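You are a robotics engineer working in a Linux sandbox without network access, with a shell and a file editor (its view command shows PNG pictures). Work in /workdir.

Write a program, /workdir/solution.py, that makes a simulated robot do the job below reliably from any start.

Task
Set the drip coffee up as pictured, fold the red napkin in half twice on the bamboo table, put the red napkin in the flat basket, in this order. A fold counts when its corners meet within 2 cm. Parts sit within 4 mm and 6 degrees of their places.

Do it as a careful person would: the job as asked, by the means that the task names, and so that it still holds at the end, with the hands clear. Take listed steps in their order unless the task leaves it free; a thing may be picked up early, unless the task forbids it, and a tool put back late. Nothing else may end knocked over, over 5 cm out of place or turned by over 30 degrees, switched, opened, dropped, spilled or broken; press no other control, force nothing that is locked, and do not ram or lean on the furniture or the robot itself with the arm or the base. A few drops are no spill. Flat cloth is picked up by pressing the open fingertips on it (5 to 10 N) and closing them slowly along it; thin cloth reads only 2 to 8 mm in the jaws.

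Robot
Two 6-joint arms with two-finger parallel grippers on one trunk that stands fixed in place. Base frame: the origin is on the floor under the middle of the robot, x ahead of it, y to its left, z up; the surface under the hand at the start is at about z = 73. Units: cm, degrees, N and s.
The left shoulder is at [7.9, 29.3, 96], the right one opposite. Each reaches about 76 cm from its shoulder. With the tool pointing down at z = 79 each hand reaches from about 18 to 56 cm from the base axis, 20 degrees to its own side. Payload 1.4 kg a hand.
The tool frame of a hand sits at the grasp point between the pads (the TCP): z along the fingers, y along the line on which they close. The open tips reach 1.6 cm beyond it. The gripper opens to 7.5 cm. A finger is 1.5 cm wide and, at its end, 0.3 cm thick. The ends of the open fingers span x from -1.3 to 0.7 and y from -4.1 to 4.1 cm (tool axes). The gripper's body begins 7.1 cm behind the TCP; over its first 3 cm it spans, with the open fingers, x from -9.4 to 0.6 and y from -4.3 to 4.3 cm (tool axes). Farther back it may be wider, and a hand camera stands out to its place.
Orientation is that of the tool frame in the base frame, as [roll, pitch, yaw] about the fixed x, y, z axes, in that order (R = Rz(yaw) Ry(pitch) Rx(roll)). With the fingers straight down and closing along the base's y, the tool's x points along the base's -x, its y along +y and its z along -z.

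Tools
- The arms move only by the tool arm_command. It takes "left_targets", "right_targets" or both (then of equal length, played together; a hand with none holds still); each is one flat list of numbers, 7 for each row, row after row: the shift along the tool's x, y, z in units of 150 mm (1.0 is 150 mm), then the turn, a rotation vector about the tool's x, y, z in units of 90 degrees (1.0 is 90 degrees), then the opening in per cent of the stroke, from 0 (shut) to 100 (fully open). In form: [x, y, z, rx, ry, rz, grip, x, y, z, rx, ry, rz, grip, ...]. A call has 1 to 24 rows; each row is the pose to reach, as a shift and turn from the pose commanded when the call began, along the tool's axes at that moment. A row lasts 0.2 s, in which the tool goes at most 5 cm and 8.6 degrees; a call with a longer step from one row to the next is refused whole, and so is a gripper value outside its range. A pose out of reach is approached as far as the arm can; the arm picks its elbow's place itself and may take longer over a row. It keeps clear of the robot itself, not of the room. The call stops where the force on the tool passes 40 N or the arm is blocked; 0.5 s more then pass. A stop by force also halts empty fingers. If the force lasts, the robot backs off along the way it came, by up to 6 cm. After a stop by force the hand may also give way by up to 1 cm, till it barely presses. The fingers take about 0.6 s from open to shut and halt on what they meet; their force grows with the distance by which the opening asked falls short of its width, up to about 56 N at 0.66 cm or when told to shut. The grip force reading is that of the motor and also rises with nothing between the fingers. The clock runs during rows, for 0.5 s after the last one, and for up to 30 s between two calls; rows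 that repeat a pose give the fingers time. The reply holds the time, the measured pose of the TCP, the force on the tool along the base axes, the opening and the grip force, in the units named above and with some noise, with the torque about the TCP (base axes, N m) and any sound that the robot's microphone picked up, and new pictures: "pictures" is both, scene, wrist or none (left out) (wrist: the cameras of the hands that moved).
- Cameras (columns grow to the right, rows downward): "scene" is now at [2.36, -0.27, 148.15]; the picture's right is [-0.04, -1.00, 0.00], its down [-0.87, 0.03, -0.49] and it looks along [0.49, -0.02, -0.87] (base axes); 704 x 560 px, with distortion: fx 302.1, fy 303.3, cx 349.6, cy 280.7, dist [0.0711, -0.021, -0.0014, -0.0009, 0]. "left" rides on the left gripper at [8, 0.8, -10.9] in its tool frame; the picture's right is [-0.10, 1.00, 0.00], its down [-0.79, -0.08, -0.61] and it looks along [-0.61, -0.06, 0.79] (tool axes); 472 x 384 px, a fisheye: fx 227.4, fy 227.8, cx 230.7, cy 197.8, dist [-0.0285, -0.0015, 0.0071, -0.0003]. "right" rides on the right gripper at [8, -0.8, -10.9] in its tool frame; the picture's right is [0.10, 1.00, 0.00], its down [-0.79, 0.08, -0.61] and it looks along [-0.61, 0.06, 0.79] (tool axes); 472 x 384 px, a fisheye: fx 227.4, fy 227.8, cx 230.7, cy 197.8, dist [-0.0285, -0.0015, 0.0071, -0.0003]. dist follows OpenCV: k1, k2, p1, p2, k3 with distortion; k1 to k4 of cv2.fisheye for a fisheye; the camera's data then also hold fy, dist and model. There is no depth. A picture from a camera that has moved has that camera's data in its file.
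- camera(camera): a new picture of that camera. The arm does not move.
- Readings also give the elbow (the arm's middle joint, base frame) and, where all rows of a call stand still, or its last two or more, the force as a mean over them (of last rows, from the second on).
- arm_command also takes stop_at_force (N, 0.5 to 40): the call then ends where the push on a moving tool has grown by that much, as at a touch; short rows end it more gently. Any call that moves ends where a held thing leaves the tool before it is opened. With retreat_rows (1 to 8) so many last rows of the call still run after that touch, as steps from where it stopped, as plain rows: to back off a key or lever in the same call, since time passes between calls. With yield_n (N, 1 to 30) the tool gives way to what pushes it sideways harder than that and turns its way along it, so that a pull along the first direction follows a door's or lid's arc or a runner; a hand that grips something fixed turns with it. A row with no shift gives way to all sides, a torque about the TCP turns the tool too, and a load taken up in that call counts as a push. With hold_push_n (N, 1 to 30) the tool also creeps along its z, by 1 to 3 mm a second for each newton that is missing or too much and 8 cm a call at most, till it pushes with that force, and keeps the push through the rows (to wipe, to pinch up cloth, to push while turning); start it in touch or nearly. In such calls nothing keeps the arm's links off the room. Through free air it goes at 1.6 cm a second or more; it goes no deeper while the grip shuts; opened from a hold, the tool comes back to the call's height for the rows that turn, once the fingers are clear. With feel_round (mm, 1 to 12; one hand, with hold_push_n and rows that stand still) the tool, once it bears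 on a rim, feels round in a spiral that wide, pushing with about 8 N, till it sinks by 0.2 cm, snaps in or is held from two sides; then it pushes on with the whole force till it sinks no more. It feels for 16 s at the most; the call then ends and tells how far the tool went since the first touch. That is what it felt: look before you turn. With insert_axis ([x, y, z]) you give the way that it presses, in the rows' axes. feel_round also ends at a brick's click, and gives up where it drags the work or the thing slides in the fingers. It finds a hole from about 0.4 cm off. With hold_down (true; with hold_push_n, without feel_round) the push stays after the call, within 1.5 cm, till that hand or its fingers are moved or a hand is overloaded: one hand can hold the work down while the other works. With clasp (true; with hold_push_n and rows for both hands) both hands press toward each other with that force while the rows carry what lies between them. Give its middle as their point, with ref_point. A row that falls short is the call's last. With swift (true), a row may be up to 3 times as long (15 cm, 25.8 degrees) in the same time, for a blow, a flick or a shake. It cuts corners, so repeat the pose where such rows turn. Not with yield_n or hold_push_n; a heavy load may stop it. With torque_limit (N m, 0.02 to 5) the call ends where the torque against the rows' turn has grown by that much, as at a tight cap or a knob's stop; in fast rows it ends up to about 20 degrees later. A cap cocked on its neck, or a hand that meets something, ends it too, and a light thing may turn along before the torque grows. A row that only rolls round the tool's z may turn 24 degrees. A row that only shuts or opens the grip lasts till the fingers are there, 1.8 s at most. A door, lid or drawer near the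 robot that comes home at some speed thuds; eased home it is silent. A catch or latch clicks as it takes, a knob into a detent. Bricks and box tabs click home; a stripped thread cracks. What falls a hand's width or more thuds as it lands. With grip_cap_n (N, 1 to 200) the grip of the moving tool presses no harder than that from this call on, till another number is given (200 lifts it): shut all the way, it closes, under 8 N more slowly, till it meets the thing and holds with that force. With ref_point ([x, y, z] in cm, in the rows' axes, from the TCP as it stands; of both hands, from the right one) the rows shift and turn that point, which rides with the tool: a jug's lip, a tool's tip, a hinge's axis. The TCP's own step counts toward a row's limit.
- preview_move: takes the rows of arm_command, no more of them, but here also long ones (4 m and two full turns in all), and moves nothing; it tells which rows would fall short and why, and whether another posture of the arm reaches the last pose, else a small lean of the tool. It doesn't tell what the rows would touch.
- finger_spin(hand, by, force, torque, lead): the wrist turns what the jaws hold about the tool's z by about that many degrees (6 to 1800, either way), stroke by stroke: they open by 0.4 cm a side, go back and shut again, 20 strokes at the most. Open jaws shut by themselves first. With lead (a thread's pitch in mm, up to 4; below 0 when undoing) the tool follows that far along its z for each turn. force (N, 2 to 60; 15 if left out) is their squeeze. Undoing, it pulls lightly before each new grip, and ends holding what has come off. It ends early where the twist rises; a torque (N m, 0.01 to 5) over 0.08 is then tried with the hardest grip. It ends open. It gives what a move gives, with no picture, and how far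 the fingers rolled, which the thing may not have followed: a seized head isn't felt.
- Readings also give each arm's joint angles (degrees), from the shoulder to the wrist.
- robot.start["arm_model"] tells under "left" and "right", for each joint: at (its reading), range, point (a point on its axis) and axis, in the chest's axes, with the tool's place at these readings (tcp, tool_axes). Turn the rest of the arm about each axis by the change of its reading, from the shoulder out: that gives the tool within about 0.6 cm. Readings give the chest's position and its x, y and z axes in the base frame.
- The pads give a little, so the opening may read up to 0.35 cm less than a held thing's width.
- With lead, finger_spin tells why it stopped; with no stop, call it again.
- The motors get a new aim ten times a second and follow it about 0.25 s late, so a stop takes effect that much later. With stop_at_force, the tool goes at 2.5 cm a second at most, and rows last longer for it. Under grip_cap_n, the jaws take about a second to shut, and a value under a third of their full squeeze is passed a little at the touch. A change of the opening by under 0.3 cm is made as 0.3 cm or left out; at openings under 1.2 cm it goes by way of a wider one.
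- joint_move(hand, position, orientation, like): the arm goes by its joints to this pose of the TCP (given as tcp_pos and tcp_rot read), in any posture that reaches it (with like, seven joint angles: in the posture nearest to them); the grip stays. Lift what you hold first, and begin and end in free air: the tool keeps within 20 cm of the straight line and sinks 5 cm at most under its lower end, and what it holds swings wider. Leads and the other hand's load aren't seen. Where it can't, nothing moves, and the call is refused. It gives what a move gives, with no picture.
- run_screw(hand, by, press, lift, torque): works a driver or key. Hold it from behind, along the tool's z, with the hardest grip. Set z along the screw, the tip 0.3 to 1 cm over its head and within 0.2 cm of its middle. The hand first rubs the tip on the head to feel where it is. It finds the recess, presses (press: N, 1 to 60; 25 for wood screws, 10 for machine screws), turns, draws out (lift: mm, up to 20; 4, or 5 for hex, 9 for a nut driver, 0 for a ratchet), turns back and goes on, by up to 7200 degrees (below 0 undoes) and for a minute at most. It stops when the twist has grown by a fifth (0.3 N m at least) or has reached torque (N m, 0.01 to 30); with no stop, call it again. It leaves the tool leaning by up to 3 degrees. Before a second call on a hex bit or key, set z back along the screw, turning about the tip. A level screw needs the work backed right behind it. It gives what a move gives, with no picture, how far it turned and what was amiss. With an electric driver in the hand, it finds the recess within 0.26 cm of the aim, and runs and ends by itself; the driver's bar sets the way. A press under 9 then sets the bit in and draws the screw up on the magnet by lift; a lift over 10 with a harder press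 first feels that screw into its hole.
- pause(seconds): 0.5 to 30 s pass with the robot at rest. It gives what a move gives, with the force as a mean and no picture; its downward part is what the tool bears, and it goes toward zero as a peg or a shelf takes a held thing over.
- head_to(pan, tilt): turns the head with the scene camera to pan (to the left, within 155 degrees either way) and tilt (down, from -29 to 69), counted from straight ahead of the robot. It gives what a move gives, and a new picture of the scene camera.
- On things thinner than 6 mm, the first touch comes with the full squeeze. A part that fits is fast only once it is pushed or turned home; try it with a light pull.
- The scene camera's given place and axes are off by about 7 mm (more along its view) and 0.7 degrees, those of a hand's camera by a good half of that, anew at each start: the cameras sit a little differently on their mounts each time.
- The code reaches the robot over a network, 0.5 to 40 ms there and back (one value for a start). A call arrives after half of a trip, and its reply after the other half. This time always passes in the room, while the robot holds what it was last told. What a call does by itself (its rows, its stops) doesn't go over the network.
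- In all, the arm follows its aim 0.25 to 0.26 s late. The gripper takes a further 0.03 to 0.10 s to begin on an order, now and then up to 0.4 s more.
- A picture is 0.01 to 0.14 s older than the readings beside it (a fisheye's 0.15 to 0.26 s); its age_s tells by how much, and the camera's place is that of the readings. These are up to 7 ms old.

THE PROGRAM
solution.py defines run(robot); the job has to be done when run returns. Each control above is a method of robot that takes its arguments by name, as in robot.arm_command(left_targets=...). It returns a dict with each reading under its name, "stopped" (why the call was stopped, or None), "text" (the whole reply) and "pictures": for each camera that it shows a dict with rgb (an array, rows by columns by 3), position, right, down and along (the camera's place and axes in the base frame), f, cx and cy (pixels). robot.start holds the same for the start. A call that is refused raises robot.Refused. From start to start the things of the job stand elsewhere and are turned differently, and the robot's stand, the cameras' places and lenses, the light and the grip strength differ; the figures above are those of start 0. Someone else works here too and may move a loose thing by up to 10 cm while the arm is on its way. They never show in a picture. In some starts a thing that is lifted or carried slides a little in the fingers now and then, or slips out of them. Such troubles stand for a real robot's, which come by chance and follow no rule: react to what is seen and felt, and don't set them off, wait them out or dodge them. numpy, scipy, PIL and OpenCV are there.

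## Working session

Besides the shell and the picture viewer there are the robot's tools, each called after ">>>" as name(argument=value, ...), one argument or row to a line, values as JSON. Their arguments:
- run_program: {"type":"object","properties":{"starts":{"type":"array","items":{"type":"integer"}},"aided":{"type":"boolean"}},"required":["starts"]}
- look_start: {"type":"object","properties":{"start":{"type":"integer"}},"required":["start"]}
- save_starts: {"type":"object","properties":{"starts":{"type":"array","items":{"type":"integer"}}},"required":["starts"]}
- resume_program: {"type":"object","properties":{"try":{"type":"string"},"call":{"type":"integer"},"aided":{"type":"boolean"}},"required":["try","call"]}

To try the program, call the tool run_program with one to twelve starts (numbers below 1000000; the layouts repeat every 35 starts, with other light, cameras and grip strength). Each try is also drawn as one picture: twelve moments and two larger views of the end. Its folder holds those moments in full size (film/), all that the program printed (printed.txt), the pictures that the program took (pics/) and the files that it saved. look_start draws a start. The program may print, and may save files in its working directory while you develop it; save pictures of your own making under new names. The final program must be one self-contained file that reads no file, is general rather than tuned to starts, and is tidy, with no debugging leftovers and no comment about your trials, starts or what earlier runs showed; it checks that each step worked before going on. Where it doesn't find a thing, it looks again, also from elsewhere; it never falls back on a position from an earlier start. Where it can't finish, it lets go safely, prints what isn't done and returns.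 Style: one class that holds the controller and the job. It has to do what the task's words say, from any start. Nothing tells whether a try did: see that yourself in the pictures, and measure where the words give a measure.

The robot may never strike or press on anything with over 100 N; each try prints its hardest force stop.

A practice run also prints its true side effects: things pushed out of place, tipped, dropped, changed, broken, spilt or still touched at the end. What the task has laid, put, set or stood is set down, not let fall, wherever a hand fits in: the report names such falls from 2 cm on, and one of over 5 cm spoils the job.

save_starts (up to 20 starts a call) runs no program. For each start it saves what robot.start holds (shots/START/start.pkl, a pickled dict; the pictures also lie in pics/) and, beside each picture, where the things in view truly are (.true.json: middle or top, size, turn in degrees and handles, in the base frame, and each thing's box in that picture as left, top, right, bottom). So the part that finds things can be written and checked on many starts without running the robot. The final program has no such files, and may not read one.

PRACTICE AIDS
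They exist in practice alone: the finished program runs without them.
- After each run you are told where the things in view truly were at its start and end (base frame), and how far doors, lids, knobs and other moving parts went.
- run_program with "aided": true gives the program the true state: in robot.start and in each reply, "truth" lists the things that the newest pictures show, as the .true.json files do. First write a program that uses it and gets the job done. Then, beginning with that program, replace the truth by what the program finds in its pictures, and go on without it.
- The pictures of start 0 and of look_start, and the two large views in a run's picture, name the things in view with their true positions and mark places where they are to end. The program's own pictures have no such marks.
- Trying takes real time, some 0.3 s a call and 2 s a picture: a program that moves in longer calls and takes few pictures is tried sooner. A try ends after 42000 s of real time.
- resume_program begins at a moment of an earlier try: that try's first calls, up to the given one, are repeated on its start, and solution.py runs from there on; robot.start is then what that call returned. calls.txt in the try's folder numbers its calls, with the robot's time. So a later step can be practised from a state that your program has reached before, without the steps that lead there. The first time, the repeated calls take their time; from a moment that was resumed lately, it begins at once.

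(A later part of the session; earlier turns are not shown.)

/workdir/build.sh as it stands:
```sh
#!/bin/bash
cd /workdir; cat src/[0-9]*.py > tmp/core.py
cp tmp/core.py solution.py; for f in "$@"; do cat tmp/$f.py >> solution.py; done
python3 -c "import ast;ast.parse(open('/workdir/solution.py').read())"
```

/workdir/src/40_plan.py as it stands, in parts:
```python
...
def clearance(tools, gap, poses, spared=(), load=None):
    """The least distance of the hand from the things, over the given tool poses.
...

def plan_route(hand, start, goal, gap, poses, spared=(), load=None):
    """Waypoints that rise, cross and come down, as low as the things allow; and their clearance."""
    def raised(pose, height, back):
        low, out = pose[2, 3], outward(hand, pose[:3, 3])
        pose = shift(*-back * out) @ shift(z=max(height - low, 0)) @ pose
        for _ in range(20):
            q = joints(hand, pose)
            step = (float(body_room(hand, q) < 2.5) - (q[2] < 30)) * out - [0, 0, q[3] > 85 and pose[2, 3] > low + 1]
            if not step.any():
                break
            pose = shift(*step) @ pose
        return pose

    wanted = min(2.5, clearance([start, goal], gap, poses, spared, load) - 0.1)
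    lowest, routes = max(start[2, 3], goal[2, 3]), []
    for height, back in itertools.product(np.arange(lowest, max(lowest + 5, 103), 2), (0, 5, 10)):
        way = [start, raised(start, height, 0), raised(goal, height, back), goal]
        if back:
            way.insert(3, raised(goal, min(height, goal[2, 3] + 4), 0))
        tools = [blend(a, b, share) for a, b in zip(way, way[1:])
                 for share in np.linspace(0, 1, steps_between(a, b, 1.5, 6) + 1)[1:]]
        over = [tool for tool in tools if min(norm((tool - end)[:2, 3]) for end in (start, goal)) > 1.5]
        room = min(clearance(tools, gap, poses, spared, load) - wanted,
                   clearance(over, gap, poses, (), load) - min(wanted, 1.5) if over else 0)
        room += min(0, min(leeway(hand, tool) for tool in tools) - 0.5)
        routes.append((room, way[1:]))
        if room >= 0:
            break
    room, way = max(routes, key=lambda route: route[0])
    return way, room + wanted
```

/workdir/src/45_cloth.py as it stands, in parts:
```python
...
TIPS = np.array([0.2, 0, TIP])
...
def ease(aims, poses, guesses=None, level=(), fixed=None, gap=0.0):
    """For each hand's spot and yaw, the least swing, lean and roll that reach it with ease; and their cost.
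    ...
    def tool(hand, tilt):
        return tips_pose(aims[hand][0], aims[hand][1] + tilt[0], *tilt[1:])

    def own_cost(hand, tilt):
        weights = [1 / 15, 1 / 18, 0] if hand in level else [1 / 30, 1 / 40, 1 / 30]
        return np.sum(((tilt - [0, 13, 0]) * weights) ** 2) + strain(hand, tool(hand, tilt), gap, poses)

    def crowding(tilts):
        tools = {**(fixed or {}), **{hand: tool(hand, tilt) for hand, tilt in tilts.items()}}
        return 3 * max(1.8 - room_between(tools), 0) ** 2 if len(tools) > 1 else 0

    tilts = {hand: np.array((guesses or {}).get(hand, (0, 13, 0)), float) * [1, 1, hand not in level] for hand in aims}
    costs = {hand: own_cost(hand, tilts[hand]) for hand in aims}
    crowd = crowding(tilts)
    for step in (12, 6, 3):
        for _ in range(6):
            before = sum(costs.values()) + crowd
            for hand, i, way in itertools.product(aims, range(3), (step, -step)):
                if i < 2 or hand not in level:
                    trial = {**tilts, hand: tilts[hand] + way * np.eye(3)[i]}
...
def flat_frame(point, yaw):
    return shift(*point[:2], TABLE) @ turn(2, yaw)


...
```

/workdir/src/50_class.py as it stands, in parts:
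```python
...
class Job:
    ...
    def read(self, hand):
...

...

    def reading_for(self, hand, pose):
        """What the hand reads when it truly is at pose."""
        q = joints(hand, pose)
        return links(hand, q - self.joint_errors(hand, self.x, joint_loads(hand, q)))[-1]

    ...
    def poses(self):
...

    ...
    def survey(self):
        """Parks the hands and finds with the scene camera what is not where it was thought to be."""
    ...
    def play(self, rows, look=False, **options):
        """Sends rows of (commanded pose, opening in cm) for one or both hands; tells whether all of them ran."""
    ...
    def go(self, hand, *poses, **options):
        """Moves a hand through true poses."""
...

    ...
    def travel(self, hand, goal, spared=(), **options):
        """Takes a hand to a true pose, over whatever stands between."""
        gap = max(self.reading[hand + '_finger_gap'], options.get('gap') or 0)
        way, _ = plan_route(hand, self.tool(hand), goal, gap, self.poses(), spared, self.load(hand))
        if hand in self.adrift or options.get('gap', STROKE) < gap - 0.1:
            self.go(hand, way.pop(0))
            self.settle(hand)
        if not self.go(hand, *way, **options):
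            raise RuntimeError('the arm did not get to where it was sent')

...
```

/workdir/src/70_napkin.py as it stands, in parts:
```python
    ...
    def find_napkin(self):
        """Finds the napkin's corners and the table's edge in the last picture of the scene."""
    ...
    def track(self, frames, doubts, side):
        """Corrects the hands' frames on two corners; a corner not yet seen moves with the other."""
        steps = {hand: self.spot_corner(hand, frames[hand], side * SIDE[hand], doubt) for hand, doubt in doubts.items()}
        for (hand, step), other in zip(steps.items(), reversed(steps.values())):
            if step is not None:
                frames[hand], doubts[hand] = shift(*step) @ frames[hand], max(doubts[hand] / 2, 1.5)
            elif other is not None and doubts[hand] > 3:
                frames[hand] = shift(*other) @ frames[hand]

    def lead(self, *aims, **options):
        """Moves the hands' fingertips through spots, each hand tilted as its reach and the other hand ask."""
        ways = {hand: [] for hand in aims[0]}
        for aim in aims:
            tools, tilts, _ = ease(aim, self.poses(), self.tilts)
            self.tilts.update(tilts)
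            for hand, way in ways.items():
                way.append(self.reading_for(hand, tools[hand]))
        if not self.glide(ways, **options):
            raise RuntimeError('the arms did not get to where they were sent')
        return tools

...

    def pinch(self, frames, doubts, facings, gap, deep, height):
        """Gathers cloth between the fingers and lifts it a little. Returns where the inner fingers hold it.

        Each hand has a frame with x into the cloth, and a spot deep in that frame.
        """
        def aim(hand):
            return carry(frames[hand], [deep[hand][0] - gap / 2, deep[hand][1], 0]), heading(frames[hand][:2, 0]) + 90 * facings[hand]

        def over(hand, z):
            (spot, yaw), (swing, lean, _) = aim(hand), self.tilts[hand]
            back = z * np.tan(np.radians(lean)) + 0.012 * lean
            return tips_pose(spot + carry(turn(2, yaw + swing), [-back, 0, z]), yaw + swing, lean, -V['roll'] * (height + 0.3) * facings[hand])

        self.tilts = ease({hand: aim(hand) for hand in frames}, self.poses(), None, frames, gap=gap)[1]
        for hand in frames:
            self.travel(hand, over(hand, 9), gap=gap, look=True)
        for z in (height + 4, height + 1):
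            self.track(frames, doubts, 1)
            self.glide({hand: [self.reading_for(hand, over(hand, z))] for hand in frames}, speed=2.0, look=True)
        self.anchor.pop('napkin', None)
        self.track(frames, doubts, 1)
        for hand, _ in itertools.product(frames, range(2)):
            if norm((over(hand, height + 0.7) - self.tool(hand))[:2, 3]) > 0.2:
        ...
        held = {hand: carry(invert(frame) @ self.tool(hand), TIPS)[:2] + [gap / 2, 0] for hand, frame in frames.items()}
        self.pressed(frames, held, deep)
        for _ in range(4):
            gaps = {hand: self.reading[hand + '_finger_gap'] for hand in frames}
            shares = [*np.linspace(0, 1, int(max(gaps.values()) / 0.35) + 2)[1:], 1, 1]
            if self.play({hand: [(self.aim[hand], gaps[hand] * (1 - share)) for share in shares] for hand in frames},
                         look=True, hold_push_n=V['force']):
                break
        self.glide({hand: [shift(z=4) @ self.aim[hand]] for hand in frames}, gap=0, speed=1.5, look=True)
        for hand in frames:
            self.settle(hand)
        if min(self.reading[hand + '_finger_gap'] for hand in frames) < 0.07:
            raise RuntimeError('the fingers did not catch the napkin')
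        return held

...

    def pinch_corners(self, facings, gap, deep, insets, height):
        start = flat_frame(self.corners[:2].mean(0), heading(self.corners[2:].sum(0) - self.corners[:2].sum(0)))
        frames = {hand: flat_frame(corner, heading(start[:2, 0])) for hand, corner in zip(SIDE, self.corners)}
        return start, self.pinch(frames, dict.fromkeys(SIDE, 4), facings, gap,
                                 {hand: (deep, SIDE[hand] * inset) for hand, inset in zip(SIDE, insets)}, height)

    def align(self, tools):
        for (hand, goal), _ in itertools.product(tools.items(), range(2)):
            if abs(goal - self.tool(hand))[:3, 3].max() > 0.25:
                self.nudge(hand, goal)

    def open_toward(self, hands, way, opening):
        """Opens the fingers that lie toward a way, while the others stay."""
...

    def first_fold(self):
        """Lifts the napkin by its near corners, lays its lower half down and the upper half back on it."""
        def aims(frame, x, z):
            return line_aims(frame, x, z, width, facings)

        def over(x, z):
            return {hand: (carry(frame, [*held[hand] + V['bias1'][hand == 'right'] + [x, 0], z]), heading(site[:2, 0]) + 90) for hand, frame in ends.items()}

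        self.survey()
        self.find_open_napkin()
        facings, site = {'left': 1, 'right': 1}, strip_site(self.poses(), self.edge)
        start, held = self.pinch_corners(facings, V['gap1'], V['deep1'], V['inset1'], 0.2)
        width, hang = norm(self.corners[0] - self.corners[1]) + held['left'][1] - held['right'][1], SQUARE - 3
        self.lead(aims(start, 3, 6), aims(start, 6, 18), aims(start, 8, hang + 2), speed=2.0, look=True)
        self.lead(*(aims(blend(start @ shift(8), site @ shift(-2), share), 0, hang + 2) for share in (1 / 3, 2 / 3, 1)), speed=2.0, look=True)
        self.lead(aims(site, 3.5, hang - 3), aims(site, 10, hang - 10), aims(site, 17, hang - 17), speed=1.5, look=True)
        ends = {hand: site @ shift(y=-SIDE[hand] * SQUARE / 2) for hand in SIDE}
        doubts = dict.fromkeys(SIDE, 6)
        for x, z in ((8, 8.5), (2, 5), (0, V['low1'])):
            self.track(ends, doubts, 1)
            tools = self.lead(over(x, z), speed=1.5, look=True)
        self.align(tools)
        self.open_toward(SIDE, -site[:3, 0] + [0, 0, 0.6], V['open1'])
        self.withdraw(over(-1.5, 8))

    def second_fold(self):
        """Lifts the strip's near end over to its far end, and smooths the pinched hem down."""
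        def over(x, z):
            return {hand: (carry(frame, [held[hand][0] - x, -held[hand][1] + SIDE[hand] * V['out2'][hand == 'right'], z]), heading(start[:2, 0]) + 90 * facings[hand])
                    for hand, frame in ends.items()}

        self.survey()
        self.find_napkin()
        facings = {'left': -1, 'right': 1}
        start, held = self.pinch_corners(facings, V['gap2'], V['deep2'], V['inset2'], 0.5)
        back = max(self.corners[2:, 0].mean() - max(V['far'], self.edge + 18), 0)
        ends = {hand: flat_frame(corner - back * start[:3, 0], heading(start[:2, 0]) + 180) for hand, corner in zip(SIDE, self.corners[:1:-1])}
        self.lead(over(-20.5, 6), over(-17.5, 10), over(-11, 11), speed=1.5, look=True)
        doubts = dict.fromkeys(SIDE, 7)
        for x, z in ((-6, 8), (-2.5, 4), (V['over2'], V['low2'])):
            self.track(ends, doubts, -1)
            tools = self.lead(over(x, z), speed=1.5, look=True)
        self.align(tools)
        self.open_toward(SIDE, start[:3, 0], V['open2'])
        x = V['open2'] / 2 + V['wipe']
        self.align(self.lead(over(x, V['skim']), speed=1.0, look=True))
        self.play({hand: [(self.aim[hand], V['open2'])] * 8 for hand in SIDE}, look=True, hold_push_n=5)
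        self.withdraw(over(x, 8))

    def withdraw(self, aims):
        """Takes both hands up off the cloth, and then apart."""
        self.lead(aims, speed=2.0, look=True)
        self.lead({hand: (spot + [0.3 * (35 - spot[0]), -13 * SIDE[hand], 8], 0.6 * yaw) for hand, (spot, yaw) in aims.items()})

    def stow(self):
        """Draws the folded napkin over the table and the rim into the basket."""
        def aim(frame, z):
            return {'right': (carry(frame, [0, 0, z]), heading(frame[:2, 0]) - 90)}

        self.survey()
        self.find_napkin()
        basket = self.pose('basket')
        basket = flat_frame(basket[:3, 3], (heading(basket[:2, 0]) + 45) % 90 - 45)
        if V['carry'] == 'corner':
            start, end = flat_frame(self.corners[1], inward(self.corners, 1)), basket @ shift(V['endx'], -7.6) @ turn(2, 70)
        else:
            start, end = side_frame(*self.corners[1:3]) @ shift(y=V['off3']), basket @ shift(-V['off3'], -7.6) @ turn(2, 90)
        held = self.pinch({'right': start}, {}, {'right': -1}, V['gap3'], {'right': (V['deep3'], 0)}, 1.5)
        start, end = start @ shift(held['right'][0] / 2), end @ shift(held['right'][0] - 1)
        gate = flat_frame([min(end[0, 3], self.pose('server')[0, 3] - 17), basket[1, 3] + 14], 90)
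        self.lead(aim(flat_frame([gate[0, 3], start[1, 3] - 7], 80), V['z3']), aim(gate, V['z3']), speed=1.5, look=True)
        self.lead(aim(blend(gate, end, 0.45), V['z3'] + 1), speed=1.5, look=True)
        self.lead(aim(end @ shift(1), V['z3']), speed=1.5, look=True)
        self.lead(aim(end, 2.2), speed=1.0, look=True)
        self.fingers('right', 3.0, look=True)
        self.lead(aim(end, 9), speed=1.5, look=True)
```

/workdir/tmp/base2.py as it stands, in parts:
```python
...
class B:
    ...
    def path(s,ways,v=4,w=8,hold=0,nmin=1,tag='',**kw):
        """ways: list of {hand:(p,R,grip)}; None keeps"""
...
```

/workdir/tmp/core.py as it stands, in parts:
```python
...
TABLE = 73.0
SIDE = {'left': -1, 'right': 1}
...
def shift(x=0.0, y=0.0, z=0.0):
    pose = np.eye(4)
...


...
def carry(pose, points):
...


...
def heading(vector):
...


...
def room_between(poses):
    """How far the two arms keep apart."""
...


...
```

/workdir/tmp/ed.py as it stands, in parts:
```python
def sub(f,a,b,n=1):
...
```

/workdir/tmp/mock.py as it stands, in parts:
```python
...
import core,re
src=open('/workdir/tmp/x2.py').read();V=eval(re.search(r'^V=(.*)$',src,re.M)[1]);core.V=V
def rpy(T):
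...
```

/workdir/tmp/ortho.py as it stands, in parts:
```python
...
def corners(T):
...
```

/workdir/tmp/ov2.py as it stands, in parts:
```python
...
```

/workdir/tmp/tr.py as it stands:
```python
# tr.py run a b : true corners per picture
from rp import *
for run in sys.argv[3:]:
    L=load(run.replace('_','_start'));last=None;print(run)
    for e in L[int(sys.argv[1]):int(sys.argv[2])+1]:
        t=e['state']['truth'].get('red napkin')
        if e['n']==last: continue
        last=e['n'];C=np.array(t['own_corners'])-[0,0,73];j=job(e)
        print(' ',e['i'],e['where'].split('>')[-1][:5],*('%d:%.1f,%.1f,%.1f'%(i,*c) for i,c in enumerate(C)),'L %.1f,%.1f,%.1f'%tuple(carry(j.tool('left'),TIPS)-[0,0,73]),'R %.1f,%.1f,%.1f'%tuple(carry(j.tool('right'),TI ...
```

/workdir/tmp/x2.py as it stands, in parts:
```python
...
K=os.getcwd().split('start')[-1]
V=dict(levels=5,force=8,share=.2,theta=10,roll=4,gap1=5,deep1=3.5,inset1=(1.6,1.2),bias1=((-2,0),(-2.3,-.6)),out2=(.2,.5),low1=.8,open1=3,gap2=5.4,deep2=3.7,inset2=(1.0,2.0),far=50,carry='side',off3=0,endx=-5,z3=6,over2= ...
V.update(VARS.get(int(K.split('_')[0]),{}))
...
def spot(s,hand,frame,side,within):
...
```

```bash
cd /workdir; python3 - <<'E'
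import sys;sys.path.insert(0,'tmp')
from ed import sub
f='src/40_plan.py'
sub(f,"def plan_route(hand, start, goal, gap, poses, spared=(), load=None):","def plan_route(hand, hands, goal, gap, poses, spared=(), load=None):")
sub(f,"""    wanted = min(2.5, clearance([start, goal], gap, poses, spared, load) - 0.1)
""","""    def apart(tools):
        return min(room_between({**hands, hand: tool}) for tool in tools)

    start = hands[hand]
    wanted = min(2.5, clearance([start, goal], gap, poses, spared, load) - 0.1)
""")
sub(f,"""    for height, back in itertools.product(np.arange(lowest, max(lowest + 5, 103), 2), (0, 5, 10)):
        way = [start, raised(start, height, 0), raised(goal, height, back), goal]
        if back:
""","""    for height, (back, aside) in itertools.product(np.arange(lowest, max(lowest + 5, 103), 2), ((0, 0), (5, 0), (10, 0), (0, 10))):
        way = [start, raised(start, height, 0), raised(shift(y=-aside * SIDE[hand]) @ goal, height, back), goal]
        if back or aside:
""")
sub(f,"""        routes.append((room, way[1:]))
""","""        room += min(0, apart(tools[::2]) - min(2.5, apart([start, goal]) - 0.2))
        routes.append((room, way[1:]))
""")
sub('src/50_class.py',"plan_route(hand, self.tool(hand), goal,","plan_route(hand, self.tools(), goal,")
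sub('src/50_class.py',"    def reading_for(","""    def tools(self):
        return {hand: self.tool(hand) for hand in SIDE}

    def reading_for(""")
sub('src/45_cloth.py',"[1 / 15, 1 / 18, 0] if hand in level","[1 / 15, 1 / 8, 0] if hand in level")
sub('src/45_cloth.py',"((tilt - [0, 13, 0])","((tilt - [0, 10, 0])")
sub('src/45_cloth.py',"(0, 13, 0)","(0, 10, 0)")
f='src/70_napkin.py'
sub(f,"def pinch(self, frames, doubts, facings, gap, deep, height):","def pinch(self, frames, doubts, facings, gap, deep, height, busy=None):")
sub(f,"""        self.tilts = ease({hand: aim(hand) for hand in frames}, self.poses(), None, frames, gap=gap)[1]
""","""        tools, self.tilts, _ = ease({**(busy or {}), **{hand: aim(hand) for hand in frames}}, self.poses(), None, frames, gap=gap)
        for hand in busy or ():
            self.go(hand, tools[hand], speed=2.0)
""")
sub(f,"shift(z=4) @ self.aim[hand]] for hand in frames}, gap=0","shift(z=3) @ self.aim[hand]] for hand in frames}, gap=0")
s=open(f).read()
i=s.index('    def pinch_corners(');j=s.index('    def align(')
s=s[:i]+'''    def near_corners(self):
        """A frame in the middle of the near side with x along the napkin, and like frames on that side's ends."""
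        yaw = heading(self.corners[2:].sum(0) - self.corners[:2].sum(0))
        return flat_frame(self.corners[:2].mean(0), yaw), {hand: flat_frame(corner, yaw) for hand, corner in zip(SIDE, self.corners)}

'''+s[j:]
s=s.replace("""        start, held = self.pinch_corners(facings, V['gap1'], V['deep1'], V['inset1'], 0.2)
""","""        start, frames = self.near_corners()
        held = self.pinch(frames, dict.fromkeys(SIDE, 4), facings, V['gap1'],
                          {hand: (V['deep1'], SIDE[hand] * inset) for hand, inset in zip(SIDE, V['inset1'])}, 0.2)
""")
i=s.index('    def second_fold(');j=s.index('    def stow(')
s=s[:i]+'''    def second_fold(self):
        """Lifts the strip's near end over to its far end, and smooths the pinched hem down."""
        def over(x, z, hands=SIDE):
            return {hand: (carry(ends[hand], [held[hand][0] - x, -held[hand][1] + SIDE[hand] * V['out2'][hand == 'right'], z]),
                           heading(start[:2, 0]) + 90 * facings[hand]) for hand in hands}

        self.survey()
        self.find_napkin()
        facings, held, busy = {'left': -1, 'right': 1}, {}, {}
        start, frames = self.near_corners()
        for hand, inset in zip(SIDE, V['inset2']):
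            held |= self.pinch({hand: frames[hand]}, {hand: 5}, facings, V['gap2'], {hand: (V['deep2'], SIDE[hand] * inset)}, 0.5, busy)
            busy = {hand: (np.append(carry(self.tool(hand), TIPS)[:2], TABLE + V['wait2']), heading(start[:2, 0]) + 90 * facings[hand])}
        back = max(self.corners[2:, 0].mean() - max(V['far'], self.edge + 18), 0)
        ends = {hand: flat_frame(corner - back * start[:3, 0], heading(start[:2, 0]) + 180) for hand, corner in zip(SIDE, self.corners[:1:-1])}
        self.lead(over(-20.5, 6), over(-17.5, 10), over(-11, 11), speed=1.5, look=True)
        doubts = dict.fromkeys(SIDE, 7)
        for x, z in ((-6, 8), (-2.5, 4), (V['over2'], V['low2'] + 0.5)):
            self.track(ends, doubts, -1)
            self.lead(over(x, z), speed=1.5, look=True)
        for hand in ('right', 'left'):
            self.align(self.lead(over(V['over2'], V['low2'], [hand]), speed=1.5, look=True))
            self.open_toward([hand], start[:3, 0], V['open2'])
            for x, z in V['comb'][hand == 'right']:
                self.lead(over(x + V['open2'] / 2, z, [hand]), speed=1.0, look=hand == 'left')
            if V['iron2'] and hand == 'left':
                self.play({hand: [(self.aim[hand], V['open2'])] * 8}, look=True, hold_push_n=5)
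            self.withdraw(over(x + V['open2'] / 2, 7, [hand]))

    def withdraw(self, aims):
        """Takes hands up off the cloth, and then toward their own sides."""
        self.lead(aims, speed=2.0, look=True)
        self.lead({hand: (spot + [0.3 * (35 - spot[0]), -13 * SIDE[hand], 8], 0.6 * yaw) for hand, (spot, yaw) in aims.items()})

'''+s[j:]
s=s.replace("tools, tilts, _ = ease(aim, self.poses(), self.tilts)","tools, tilts, _ = ease(aim, self.poses(), self.tilts, fixed=self.tools())")
s=s.replace("""        for (hand, step), other in zip(steps.items(), reversed(steps.values())):""","""        for (hand, step), other in zip(steps.items(), reversed(steps.values())):""")
open(f,'w').write(s)
sub('tmp/x2.py',"bias1=((-2,0),(-2.3,-.6))","wait2=2.5,iron2=1,comb=(((2.4,1.1),),((2.5,1.5),)),bias1=((-1,0),(-1.3,-.6))")
sub('tmp/x2.py',"deep2=3.7,inset2=(1.0,2.0)","deep2=3.4,inset2=(1.3,1.3)")
sub('tmp/x2.py',"over2=-.8","over2=-.3")
E
grep -n "plan_route" src/*.py; ./build.sh dbg vars x2; cd tmp;  python3 mock.py 6 9 12 | cut -c1-330
```

```text
src/40_plan.py:120:def plan_route(hand, hands, goal, gap, poses, spared=(), load=None):
src/50_class.py:318:        way, _ = plan_route(hand, self.tools(), goal, gap, self.poses(), spared, self.load(hand))
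6 t106 n53  | fir  at [41.  6.] | sec rclr -0.2 open_toward at [41.  6.]  [([0., 7., 0.]), ([0., 7., 0.])] [([ 0., 10.,  0.])] [([ 0., 10.,  0.])]
9 t106 n52  | fir  at [51.  5.] | sec  at [51.  5.]  [([0., 7., 0.]), ([0., 7., 0.])] [([ 0., 10.,  0.])] [([ 0., 10.,  0.])]
12 t107 n53  | fir  at [46. 11.] | sec  at [46. 11.]  [([0., 7., 0.]), ([0., 7., 0.])] [([ 0., 10.,  0.])] [([ 0., 10.,  0.])]
```

```bash
cd /workdir; cat > tmp/vars.py <<'E'
R=((2.5,1.5),)
TWO=((2,1.5),(2,3.5),(-.3,3.5),(-.3,1),(4.2,1))
VARS={426:dict(),467:dict(comb=(TWO,R),iron2=0),478:dict(comb=(((4.5,.9),),R),iron2=0),453:dict(deep2=3.0,gap2=5),464:dict(),471:dict(comb=(TWO,R),iron2=0,deep2=3.0,gap2=5),461:dict(comb=(((2.8,.8),),R),inset2=(1.8,1.3),deep2=3.2)}
E
./build.sh dbg vars x2
```

```text
(no output)
```

>>> run_program(
  starts=[426,467,478,453,464,471,461],
  aided=true,
)

```text
start 426: the program ran to its end; ended at 199 s after 87 calls; force stops 0; side effects: none; picture: runs/030_start426/film.png
truly, at the start (base frame, cm): coffee server middle [56.1, -22.8, 73.9], turned -94.0 degrees; small tumbler middle [38.5, -13.8, 76.9], turned -152.0 degrees; phin cup middle [31.0, -23.6, 76.0], turned -172.0 degrees; phin press middle [29.7, -13.2, 75.0], turned -174.0 degrees; phin lid middle [42.5, -23.5, 74.5], turned -86.0 degrees; milk pot middle [33.9, -31.6, 75.3], turned -95.0 degrees; small tea cup middle [42.5, -32.3, 75.1], turned -91.0 degrees; red napkin middle [45.2, 7.6, 73.0], its own corners [[29.3, 23.1, 73.1], [29.8, -7.2, 73.1], [60.2, -7.3, 73.1], [59.6, 23.0, 73.1]], 100% lying open; bamboo table top [60.0, 21.5, 73.0], turned -90.0 degrees; guest basket top [42.6, -47.4, 73.4], turned -85.0 degrees; flat basket middle [42.6, -47.4, 74.2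], turned -85.0 degrees
truly, at the end (base frame, cm): coffee server middle [56.1, -22.8, 73.9], turned -94.0 degrees; small tumbler middle [38.5, -13.8, 76.9], turned -152.0 degrees; phin cup middle [31.0, -23.6, 76.0], turned -172.0 degrees; phin press middle [29.7, -13.2, 75.0], turned -174.0 degrees; phin lid middle [42.5, -23.5, 74.5], turned -86.0 degrees; milk pot middle [33.9, -31.6, 75.3], turned -95.0 degrees; small tea cup middle [42.5, -32.3, 75.1], turned -91.0 degrees; red napkin middle [43.4, 7.3, 73.4], its own corners [[49.4, 15.8, 73.7], [49.5, 15.1, 73.5], [47.9, 15.8, 74.5], [49.2, 15.1, 73.1]], 27% lying open; bamboo table top [60.0, 21.5, 73.0], turned -90.0 degrees; guest basket top [42.6, -47.4, 73.4], turned -85.0 degrees; flat basket middle [42.6, -47.4, 74.2], turned -85.0 degrees; teal t-shirt middle [51.6, 50.5, 73.2], its own corners (two of the hem, then the upper outer ends) [[29.7, 32.3, 73.2], [27.3, 65.5, 73.2], [61.3, 76.5, 73.3], [64.8, 26.2, 73.3]], the middle of its top edge [71.8, 52.0, 73.2], 100% lying open

start 467: the program ran to its end; ended at 152 s after 65 calls; force stops 0; side effects: guest napkin is still touched; picture: runs/030_start467/film.png
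truly, at the start (base frame, cm): coffee server middle [61.4, -17.6, 73.9], turned -85.0 degrees; small tumbler middle [43.5, -9.9, 76.9], turned 165.0 degrees; phin cup middle [38.9, -18.8, 76.0], turned 0.0 degrees; phin press middle [32.5, -11.2, 75.0], turned -7.0 degrees; phin lid middle [47.8, -19.0, 74.5], turned -90.0 degrees; milk pot middle [34.2, -27.9, 75.3], turned 20.0 degrees; small tea cup middle [43.3, -27.2, 75.1], turned -78.0 degrees; red napkin middle [48.7, 11.4, 73.0], its own corners [[33.3, 27.4, 73.1], [32.8, -2.9, 73.1], [63.2, -3.9, 73.1], [63.6, 26.3, 73.1]], 100% lying open; bamboo table top [65.0, 26.5, 73.0], turned -90.0 degrees; guest basket top [46.0, -42.3, 73.4], turned -90.0 degrees; flat basket middle [46.0, -42.3, 74.2], turned -90.0 degrees
truly, at the end (base frame, cm): coffee server middle [61.4, -17.6, 73.9], turned -85.0 degrees; small tumbler middle [43.5, -9.9, 76.9], turned 165.0 degrees; phin press middle [32.5, -11.2, 75.0], turned -7.0 degrees; red napkin middle [42.8, 11.2, 73.5], its own corners [[56.2, 19.3, 73.2], [30.2, 14.7, 77.5], [30.0, 15.5, 75.6], [57.1, 19.4, 73.1]], 46% lying open; bamboo table top [65.0, 26.5, 73.0], turned -90.0 degrees; guest basket top [46.0, -42.3, 73.4], turned -90.0 degrees

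start 478: the program ran to its end; ended at 155 s after 64 calls; force stops 0; side effects: guest napkin is still touched; picture: runs/030_start478/film.png
truly, at the start (base frame, cm): coffee server middle [64.5, -23.5, 73.9], turned 3.0 degrees; small tumbler middle [50.2, -15.2, 76.9], turned -70.0 degrees; phin cup middle [39.2, -22.4, 76.0], turned -93.0 degrees; phin press middle [35.1, -14.1, 75.0], turned -88.0 degrees; phin lid middle [50.3, -24.1, 74.5], turned -83.0 degrees; milk pot middle [34.9, -33.9, 75.3], turned 174.0 degrees; small tea cup middle [44.4, -31.7, 75.1], turned -102.0 degrees; red napkin middle [48.0, 6.5, 73.0], its own corners [[31.9, 21.8, 73.1], [32.7, -8.4, 73.1], [63.1, -8.2, 73.1], [62.3, 22.0, 73.1]], 100% lying open; bamboo table top [65.0, 21.5, 73.0], turned -90.0 degrees; guest basket top [51.0, -47.1, 73.4], turned -87.0 degrees; flat basket middle [51.0, -47.1, 74.2], turned -87.0 degrees
truly, at the end (base frame, cm): coffee server middle [64.5, -23.5, 73.9], turned 3.0 degrees; small tumbler middle [50.2, -15.2, 76.9], turned -70.0 degrees; phin cup middle [39.2, -22.4, 76.0], turned -93.0 degrees; phin press middle [35.1, -14.1, 75.0], turned -88.0 degrees; phin lid middle [50.3, -24.1, 74.5], turned -83.0 degrees; red napkin middle [43.8, 5.1, 73.6], its own corners [[56.9, 14.0, 73.2], [31.4, 8.1, 76.5], [31.2, 8.7, 75.1], [57.2, 14.7, 73.1]], 48% lying open; bamboo table top [65.0, 21.5, 73.0], turned -90.0 degrees

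start 453: the program ran to its end; ended at 63 s after 27 calls; force stops 0; side effects: guest napkin is still touched; picture: runs/030_start453/film.png
truly, at the start (base frame, cm): coffee server middle [60.7, -21.8, 73.9], turned -89.0 degrees; small tumbler middle [39.8, -8.9, 76.9], turned -177.0 degrees; phin cup middle [33.0, -22.6, 76.0], turned -89.0 degrees; phin press middle [30.8, -9.4, 75.0], turned -63.0 degrees; phin lid middle [47.6, -17.5, 74.5], turned -94.0 degrees; milk pot middle [26.6, -32.8, 75.3], turned 9.0 degrees; small tea cup middle [42.1, -28.4, 75.1], turned -89.0 degrees; red napkin middle [48.6, 12.1, 73.0], its own corners [[33.4, 28.2, 73.1], [32.6, -2.0, 73.1], [62.9, -3.4, 73.1], [63.7, 26.8, 73.1]], 100% lying open; bamboo table top [60.0, 26.5, 73.0], turned -90.0 degrees; guest basket top [41.3, -43.1, 73.4], turned -85.0 degrees; flat basket middle [41.3, -43.1, 74.2], turned -85.0 degrees
truly, at the end (base frame, cm): coffee server middle [60.7, -21.8, 73.9], turned -89.0 degrees; small tumbler middle [39.8, -8.9, 76.9], turned -177.0 degrees; phin cup middle [33.0, -22.6, 76.0], turned -89.0 degrees; phin press middle [30.8, -9.4, 75.0], turned -63.0 degrees; phin lid middle [47.6, -17.5, 74.5], turned -94.0 degrees; milk pot middle [26.6, -32.8, 75.3], turned 9.0 degrees; small tea cup middle [42.1, -28.4, 75.1], turned -89.0 degrees; red napkin middle [41.6, 17.1, 88.7], its own corners [[56.7, 20.5, 101.8], [27.9, 15.4, 100.1], [27.0, 14.6, 74.1], [56.7, 19.3, 74.5]], 8% lying open; bamboo table top [60.0, 26.5, 73.0], turned -90.0 degrees

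start 464: the program ran to its end; ended at 203 s after 92 calls; force stops 0; side effects: none; picture: runs/030_start464/film.png
truly, at the start (base frame, cm): coffee server middle [64.5, -24.0, 73.9], turned -90.0 degrees; small tumbler middle [50.0, -13.8, 76.9], turned -97.0 degrees; phin cup middle [43.4, -23.8, 76.0], turned -170.0 degrees; phin press middle [40.1, -12.7, 75.0], turned -91.0 degrees; phin lid middle [52.5, -22.0, 74.5], turned -80.0 degrees; milk pot middle [40.1, -34.0, 75.3], turned -90.0 degrees; small tea cup middle [51.0, -32.2, 75.1], turned -83.0 degrees; red napkin middle [53.2, 6.3, 73.0], its own corners [[39.0, 23.4, 73.1], [36.3, -6.7, 73.1], [66.5, -10.1, 73.1], [69.2, 20.0, 73.1]], 100% lying open; guest basket top [54.0, -48.4, 73.4], turned -94.0 degrees; flat basket middle [54.0, -48.4, 74.2], turned -94.0 degrees
truly, at the end (base frame, cm): coffee server middle [64.5, -24.0, 73.9], turned -90.0 degrees; small tumbler middle [50.0, -13.8, 76.9], turned -97.0 degrees; phin cup middle [43.4, -23.8, 76.0], turned -170.0 degrees; phin press middle [40.1, -12.7, 75.0], turned -91.0 degrees; phin lid middle [52.5, -22.0, 74.5], turned -80.0 degrees; milk pot middle [40.1, -34.0, 75.3], turned -90.0 degrees; small tea cup middle [51.0, -32.2, 75.1], turned -83.0 degrees; red napkin middle [50.4, 4.6, 73.5], its own corners [[54.0, 11.9, 73.2], [51.4, 14.7, 74.3], [50.9, 14.2, 74.1], [53.7, 12.9, 73.1]], 28% lying open; bamboo table top [70.0, 21.5, 73.0], turned -90.0 degrees; guest basket top [54.0, -48.4, 73.4], turned -94.0 degrees; flat basket middle [54.0, -48.4, 74.2], turned -94.0 degrees

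start 471: the program ran to its end; ended at 219 s after 88 calls; force stops 0; side effects: none; picture: runs/030_start471/film.png
truly, at the start (base frame, cm): coffee server middle [65.5, -25.1, 73.9], turned -95.0 degrees; small tumbler middle [51.8, -15.2, 76.9], turned -100.0 degrees; phin cup middle [40.6, -23.3, 76.0], turned -71.0 degrees; phin press middle [42.4, -13.0, 75.0], turned -108.0 degrees; phin lid middle [52.6, -23.5, 74.5], turned -93.0 degrees; milk pot middle [42.4, -32.9, 75.3], turned -93.0 degrees; small tea cup middle [50.4, -31.3, 75.1], turned -96.0 degrees; red napkin middle [55.5, 7.2, 73.0], its own corners [[40.9, 23.9, 73.1], [38.9, -6.2, 73.1], [69.1, -8.9, 73.1], [71.2, 21.3, 73.1]], 100% lying open; bamboo table top [70.0, 21.5, 73.0], turned -90.0 degrees; guest basket top [54.5, -48.0, 73.4], turned -83.0 degrees; flat basket middle [54.5, -48.0, 74.2], turned -83.0 degrees
truly, at the end (base frame, cm): coffee server middle [65.5, -25.1, 73.9], turned -95.0 degrees; small tumbler middle [51.8, -15.2, 76.9], turned -100.0 degrees; phin cup middle [40.6, -23.3, 76.0], turned -71.0 degrees; phin press middle [42.4, -13.0, 75.0], turned -108.0 degrees; phin lid middle [52.6, -23.5, 74.5], turned -93.0 degrees; milk pot middle [42.4, -32.9, 75.3], turned -93.0 degrees; small tea cup middle [50.4, -31.3, 75.1], turned -96.0 degrees; red napkin middle [51.3, 7.2, 73.4], its own corners [[52.0, 17.2, 73.1], [54.4, 18.3, 73.1], [53.9, 16.8, 73.6], [54.5, 14.6, 73.1]], 30% lying open; bamboo table top [70.0, 21.5, 73.0], turned -90.0 degrees; guest basket top [54.5, -48.0, 73.4], turned -83.0 degrees; flat basket middle [54.5, -48.0, 74.2], turned -83.0 degrees

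start 461: the program ran to its end; ended at 203 s after 93 calls; force stops 0; side effects: none; picture: runs/030_start461/film.png
truly, at the start (base frame, cm): coffee server middle [56.1, -22.8, 73.9], turned -94.0 degrees; small tumbler middle [38.5, -13.8, 76.9], turned -152.0 degrees; phin cup middle [31.0, -23.6, 76.0], turned -172.0 degrees; phin press middle [29.7, -13.2, 75.0], turned -174.0 degrees; phin lid middle [42.5, -23.5, 74.5], turned -86.0 degrees; milk pot middle [33.9, -31.6, 75.3], turned -95.0 degrees; small tea cup middle [42.5, -32.3, 75.1], turned -91.0 degrees; red napkin middle [45.2, 7.6, 73.0], its own corners [[29.3, 23.1, 73.1], [29.8, -7.2, 73.1], [60.2, -7.3, 73.1], [59.6, 23.0, 73.1]], 100% lying open; bamboo table top [60.0, 21.5, 73.0], turned -90.0 degrees; guest basket top [42.6, -47.4, 73.4], turned -85.0 degrees; flat basket middle [42.6, -47.4, 74.2], turned -85.0 degrees
truly, at the end (base frame, cm): coffee server middle [56.1, -22.8, 73.9], turned -94.0 degrees; small tumbler middle [38.5, -13.8, 76.9], turned -152.0 degrees; phin cup middle [31.0, -23.6, 76.0], turned -172.0 degrees; phin press middle [29.7, -13.2, 75.0], turned -174.0 degrees; phin lid middle [42.5, -23.5, 74.5], turned -86.0 degrees; milk pot middle [33.9, -31.6, 75.3], turned -95.0 degrees; small tea cup middle [42.5, -32.3, 75.1], turned -91.0 degrees; red napkin middle [46.2, 8.8, 73.7], its own corners [[54.2, 13.8, 74.5], [51.1, 15.2, 76.3], [49.4, 15.0, 75.2], [53.1, 15.0, 73.1]], 24% lying open; bamboo table top [60.0, 21.5, 73.0], turned -90.0 degrees; guest basket top [42.6, -47.4, 73.4], turned -85.0 degrees; flat basket middle [42.6, -47.4, 74.2], turned -85.0 degrees; teal t-shirt middle [51.6, 50.5, 73.2], its own corners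 (two of the hem, then the upper outer ends) [[29.7, 32.3, 73.2], [27.3, 65.5, 73.2], [61.3, 76.5, 73.3], [64.8, 26.2, 73.3]], the middle of its top edge [71.8, 52.0, 73.2], 100% lying open
```

```bash
cd /workdir/tmp; python3 sm.py 030; grep -h '^@ pre' ../runs/030*/out.txt | cut -c11-70 | sed 's/obs [0-9]* miss//;s/  */ /g' | paste - - - -
```

```text
426 sec#30 0:-0.7,-1.0,1.6 1:0.9,-1.0,0.6 | sur#59 0:0.2,0.7,0.6 1:0.3,0.0,0.4 2:-1.3,0.7,1.4 MAX 2.0 xy 1.7 
453  the arms did not get to where they were sent
461 sec#30 0:0.8,-2.0,1.8 1:1.9,0.0,0.4 | sur#59 0:1.1,-1.2,1.4 1:-2.0,0.2,3.2 2:-3.7,0.0,2.1 MAX 5.0 xy 4.9 
464 sec#30 0:0.0,-1.5,0.1 1:0.5,-0.4,0.2 | sur#57 0:0.3,-1.0,0.1 1:-2.3,1.8,1.2 2:-2.8,1.3,1.0 MAX 4.0 xy 3.9 
467 sec#30 0:-0.3,-0.7,0.1 1:0.1,-1.2,0.2 the fingers did not catch the napkin
471 sec#30 0:0.1,-1.4,0.1 1:0.8,-0.1,0.2 | sur#61 0:-2.5,2.6,0.0 1:-0.1,3.7,0.0 2:-0.6,2.2,0.5 MAX 3.7 xy 3.7 
478 sec#30 0:0.0,-1.4,0.2 1:0.5,-1.0,0.4 the fingers did not catch the napkin
l [-0.16 -0.21] z -0.32 roll -3.0 [0. 7. 0.]	r [0.02 0.18] z -0.03 roll 1.5 [0. 7. 0.]	l [-0.11 0.14] z 0.71 roll 0.2 [ 0. 10. 0.]	r [-0.06 0.04] z -0.05 roll 1.2 [ 0. 16. 0.]
l [ 0.19 -0.22] z -0.09 roll 1.9 [0. 7. 0.]	r [-0.03 0.07] z -0.12 roll 1.5 [0. 7. 0.]	l [ 0.38 -0.4 ] z -0.31 roll -2.4 [0. 7. 0.]	r [0.15 0.05] z 0.01 roll 1.1 [0. 7. 0.]
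l [-0.07 0.28] z 0.68 roll -0.1 [ 0. 10. 0.]	r [0.28 0.26] z 0.05 roll 1.2 [-3. 13. 0.]	l [ 0.09 -0.12] z 0.03 roll 1.1 [0. 7. 0.]	r [-0.01 -0.03] z -0.16 roll 2.5 [0. 7. 0.]
l [-0.15 0.12] z 0.04 roll 1.1 [ 0. 10. 0.]	r [ 0.21 -0.35] z -0.28 roll 1.6 [ 0. 10. 0.]	l [ 0.34 -0.17] z 0.33 roll 0.8 [0. 7. 0.]	r [ 0.27 -0.02] z -0.15 roll 1.1 [0. 7. 0.]
l [ 0.98 -0.04] z -0.11 roll 9.9 [ 0. 10. 0.]	r [ 0.23 -0.41] z 2.38 roll 3.6 [ 0. 13. 0.]	l [ 0.2 -0.14] z -0.12 roll 1.3 [0. 7. 0.]	r [ 0. -0.01] z 0.08 roll 0.0 [0. 7. 0.]
l [-0.08 0.2 ] z -0.10 roll 1.8 [ 0. 10. 0.]	r [0.02 0.01] z 0.02 roll 0.9 [ 0. 16. 0.]	l [ 0.14 -0.23] z 0.51 roll 2.3 [0. 7. 0.]	r [0.08 0.01] z -0.22 roll 1.2 [0. 7. 0.]
l [0.2 0.06] z 0.33 roll 3.4 [ 0. 10. 0.]	r [-0.34 -1.05] z 1.17 roll 2.5 [ 0. 10. 0.]		
```

```bash
cd /workdir/tmp; grep '^#' ../runs/030_start453/out.txt | tail -2 | cut -c1-260; grep '^#\|^@' ../runs/030_start467/out.txt | tail -14 | cut -c1-200;  python3 tr.py 35 61 030_471 | cut -c1-120
```

```text
#27 t63 w426 first_fold>lead l 28 [ 53.28  20.68 102.77] lag [0. 0. 0.] F [0.1, 0.0, 0.4] gap 0.17 53.9 row 3 (row 3: the arm would meet the other arm; short by 0.9 cm and 1.0 degrees)
#27 t63 w426 first_fold>lead r 28 [ 27.68  14.76 101.88] lag [0. 0. 0.] F [-0.4, 0.0, -1.1] gap 0.17 54.3 row 3 (row 3: the arm would meet the other arm; short by 0.9 cm and 1.0 degrees)
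#53 t133 w927 second_fold>pinch>travel r 29 [33.64 -0.4  83.91] lag [0.04 0.03 0.29] F [-0.5, -0.7, 0.4] gap 5.4 0.1 
#54 t135 w948 second_fold>pinch r 7 [31.41  2.43 79.61] lag [ 0.13 -0.11  0.49] F [-0.3, -1.5, 0.5] gap 5.4 0.0 
#55 t137 w969 second_fold>pinch r 6 [31.45  3.8  77.69] lag [0.62 0.27 1.57] F [-1.3, -4.2, 4.1] gap 5.4 0.1 
#56 t138 w978 second_fold>pinch>nudge r 1 [31.34  3.67 77.82] lag [0.93 0.22 1.23] F [-0.7, -4.3, 3.7] gap 5.4 0.0 
#57 t139 w985 second_fold>pinch>nudge r 1 [31.29  3.69 77.84] lag [1.12 0.24 1.13] F [1.0, -2.5, 3.7] gap 5.4 0.4 
#58 t141 w1011 second_fold>pinch>press r 10 [31.02  3.66 77.1 ] lag [0. 0. 0.] F [0.3, -4.6, 6.0] gap 5.4 0.1 
@ level r 0.01 F6>0.0
#59 t142 w1019 second_fold>pinch>pressed>pressed r 1 [31.04  3.72 76.98] lag [0. 0. 0.] F [-0.1, -5.2, 5.1] gap 5.4 0.5 
@ pressed r obs 40 miss [ 0.23 -0.41] z 2.38 roll 3.6 [ 0. 13.  0.]
#60 t145 w1057 second_fold>pinch r 18 [30.48  3.63 74.58] lag [0. 0. 0.] F [-0.5, -4.0, 5.6] gap 1.01 0.1 row 13 (row 13: the arm would meet the robot's body; short by 0.0 cm and 0.0 degrees)
#61 t147 w1075 second_fold>pinch r 5 [30.5   3.63 74.56] lag [0. 0. 0.] F [1.7, -4.1, 7.1] gap 0.66 0.0 row 1 (row 1: the arm would meet the robot's body; short by 0.0 cm and 0.0 degrees)
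#62 t149 w1100 second_fold>pinch r 4 [30.74  3.66 74.58] lag [0. 0. 0.] F [1.2, -3.8, 8.3] gap 0.36 0.0 row 1 (row 1: the arm would meet the robot's body; short by 0.0 cm and 0.0 degrees)
#63 t150 w1117 second_fold>pinch r 4 [30.77  3.65 74.56] lag [0. 0. 0.] F [0.6, -2.8, 5.8] gap 0.2 0.2 row 1 (row 1: the arm would meet the robot's body; short by 0.0 cm and 0.0 degrees)
#64 t152 w1140 second_fold>pinch r 7 [30.15  2.91 75.55] lag [-0.66 -0.71 -1.94] F [0.9, -0.9, -1.0] gap 0.0 44.3 
030_471
  35 pinch 0:66.4,15.7,0.2 1:40.5,10.4,1.8 2:40.6,9.7,1.5 3:66.9,15.8,0.1 L 40.7,10.1,-0.1 R 21.9,-40.8,25.4
  36 pinch 0:65.3,17.4,0.1 1:39.2,10.8,2.6 2:39.3,10.1,2.3 3:66.6,15.8,0.1 L 39.5,10.6,0.8 R 21.9,-40.8,25.4
  37 trave 0:65.0,17.5,0.4 1:39.1,11.3,3.3 2:39.2,10.6,3.4 3:66.2,15.9,0.1 L 39.5,10.6,2.3 R 41.7,-2.4,9.3
  38 pinch 0:65.0,17.5,0.4 1:39.1,11.3,3.3 2:39.2,10.6,3.4 3:66.2,15.9,0.1 L 39.5,10.6,2.3 R 39.6,-0.3,4.8
  39 pinch 0:65.0,17.5,0.4 1:39.1,11.3,3.3 2:39.2,10.6,3.4 3:66.2,15.9,0.1 L 39.5,10.6,2.3 R 39.3,0.6,1.8
  40 press 0:65.0,17.5,0.4 1:39.1,11.3,3.3 2:39.2,10.6,3.4 3:66.2,15.9,0.1 L 39.5,10.6,2.3 R 39.1,1.0,0.0
  41 pinch 0:64.9,17.1,0.3 1:39.2,11.6,3.3 2:39.3,10.9,3.4 3:66.0,15.0,0.1 L 39.6,10.7,2.3 R 40.4,1.9,0.0
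  42 pinch 0:64.2,16.8,0.2 1:39.2,11.6,3.3 2:39.3,10.9,3.4 3:65.4,14.5,0.1 L 39.6,10.7,2.3 R 39.6,1.5,0.4
  43 lead 0:53.6,15.5,0.3 1:38.1,11.0,11.8 2:38.2,10.3,12.0 3:54.8,13.6,0.1 L 38.6,10.2,11.1 R 41.3,0.5,11.2
  45 lead 0:53.6,15.5,0.3 1:45.4,12.6,9.4 2:45.5,11.8,9.5 3:54.8,13.6,0.1 L 45.6,12.0,8.3 R 48.3,2.2,8.3
  47 lead 0:53.5,15.7,0.3 1:48.7,14.2,5.9 2:48.7,13.4,5.9 3:54.8,13.6,0.1 L 48.9,14.0,4.6 R 51.5,3.7,4.5
  49 lead 0:53.0,16.4,0.1 1:50.5,14.6,3.6 2:50.6,13.8,3.6 3:54.7,14.0,0.1 L 50.7,14.5,2.3 R 53.8,4.3,2.1
  51 lead 0:53.0,16.4,0.1 1:50.5,14.6,3.6 2:50.6,13.8,3.6 3:54.7,14.0,0.1 L 50.8,14.5,2.4 R 53.8,4.4,1.8
  52 lead 0:52.1,17.1,0.1 1:50.4,15.2,3.5 2:50.5,14.5,3.4 3:54.6,14.5,0.1 L 50.6,15.1,2.2 R 58.7,3.7,5.8
  53 lead 0:52.0,17.2,0.1 1:50.4,15.4,3.1 2:50.5,14.7,2.9 3:54.5,14.6,0.1 L 50.5,15.6,1.5 R 51.4,-8.8,14.1
  54 open_ 0:52.0,17.2,0.1 1:51.3,16.5,2.8 2:51.5,15.3,2.0 3:54.5,14.6,0.1 L 52.1,15.5,1.1 R 51.4,-8.8,14.2
  55 lead 0:52.0,17.2,0.1 1:54.6,18.1,0.1 2:54.0,16.4,0.8 3:54.5,14.6,0.1 L 54.6,16.1,1.7 R 51.4,-8.8,14.2
  56 lead 0:52.0,17.2,0.1 1:54.6,18.1,0.1 2:54.0,16.4,0.8 3:54.5,14.6,0.1 L 54.4,16.2,3.2 R 51.4,-8.8,14.2
  57 lead 0:52.0,17.2,0.1 1:54.6,18.1,0.1 2:54.0,16.4,0.8 3:54.5,14.6,0.1 L 52.3,16.2,3.2 R 51.4,-8.8,14.2
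  58 lead 0:52.0,17.2,0.1 1:54.6,18.1,0.1 2:54.0,16.4,0.8 3:54.5,14.6,0.1 L 52.5,15.8,1.3 R 51.4,-8.8,14.2
  59 lead 0:52.0,17.2,0.1 1:54.5,18.3,0.1 2:54.1,16.8,0.5 3:54.5,14.6,0.1 L 56.7,16.4,1.1 R 51.4,-8.8,14.2
  60 lead 0:52.0,17.2,0.1 1:54.4,18.3,0.1 2:53.9,16.8,0.6 3:54.5,14.6,0.1 L 56.7,16.6,6.8 R 51.4,-8.8,14.2
  61 surve 0:52.0,17.2,0.1 1:54.4,18.3,0.1 2:53.9,16.8,0.6 3:54.5,14.6,0.1 L 21.8,40.9,25.4 R 21.8,-40.9,25.3
```

```bash
cd /workdir/tmp; python3 ov2.py 5 1 030_471:30,34,36,40,42,43,45,49,53,58,61 030_464:30,45,49,53,55,57 030_426:30,49,53,54,55,57,59 030_467:40
```

```text
(no output)
```

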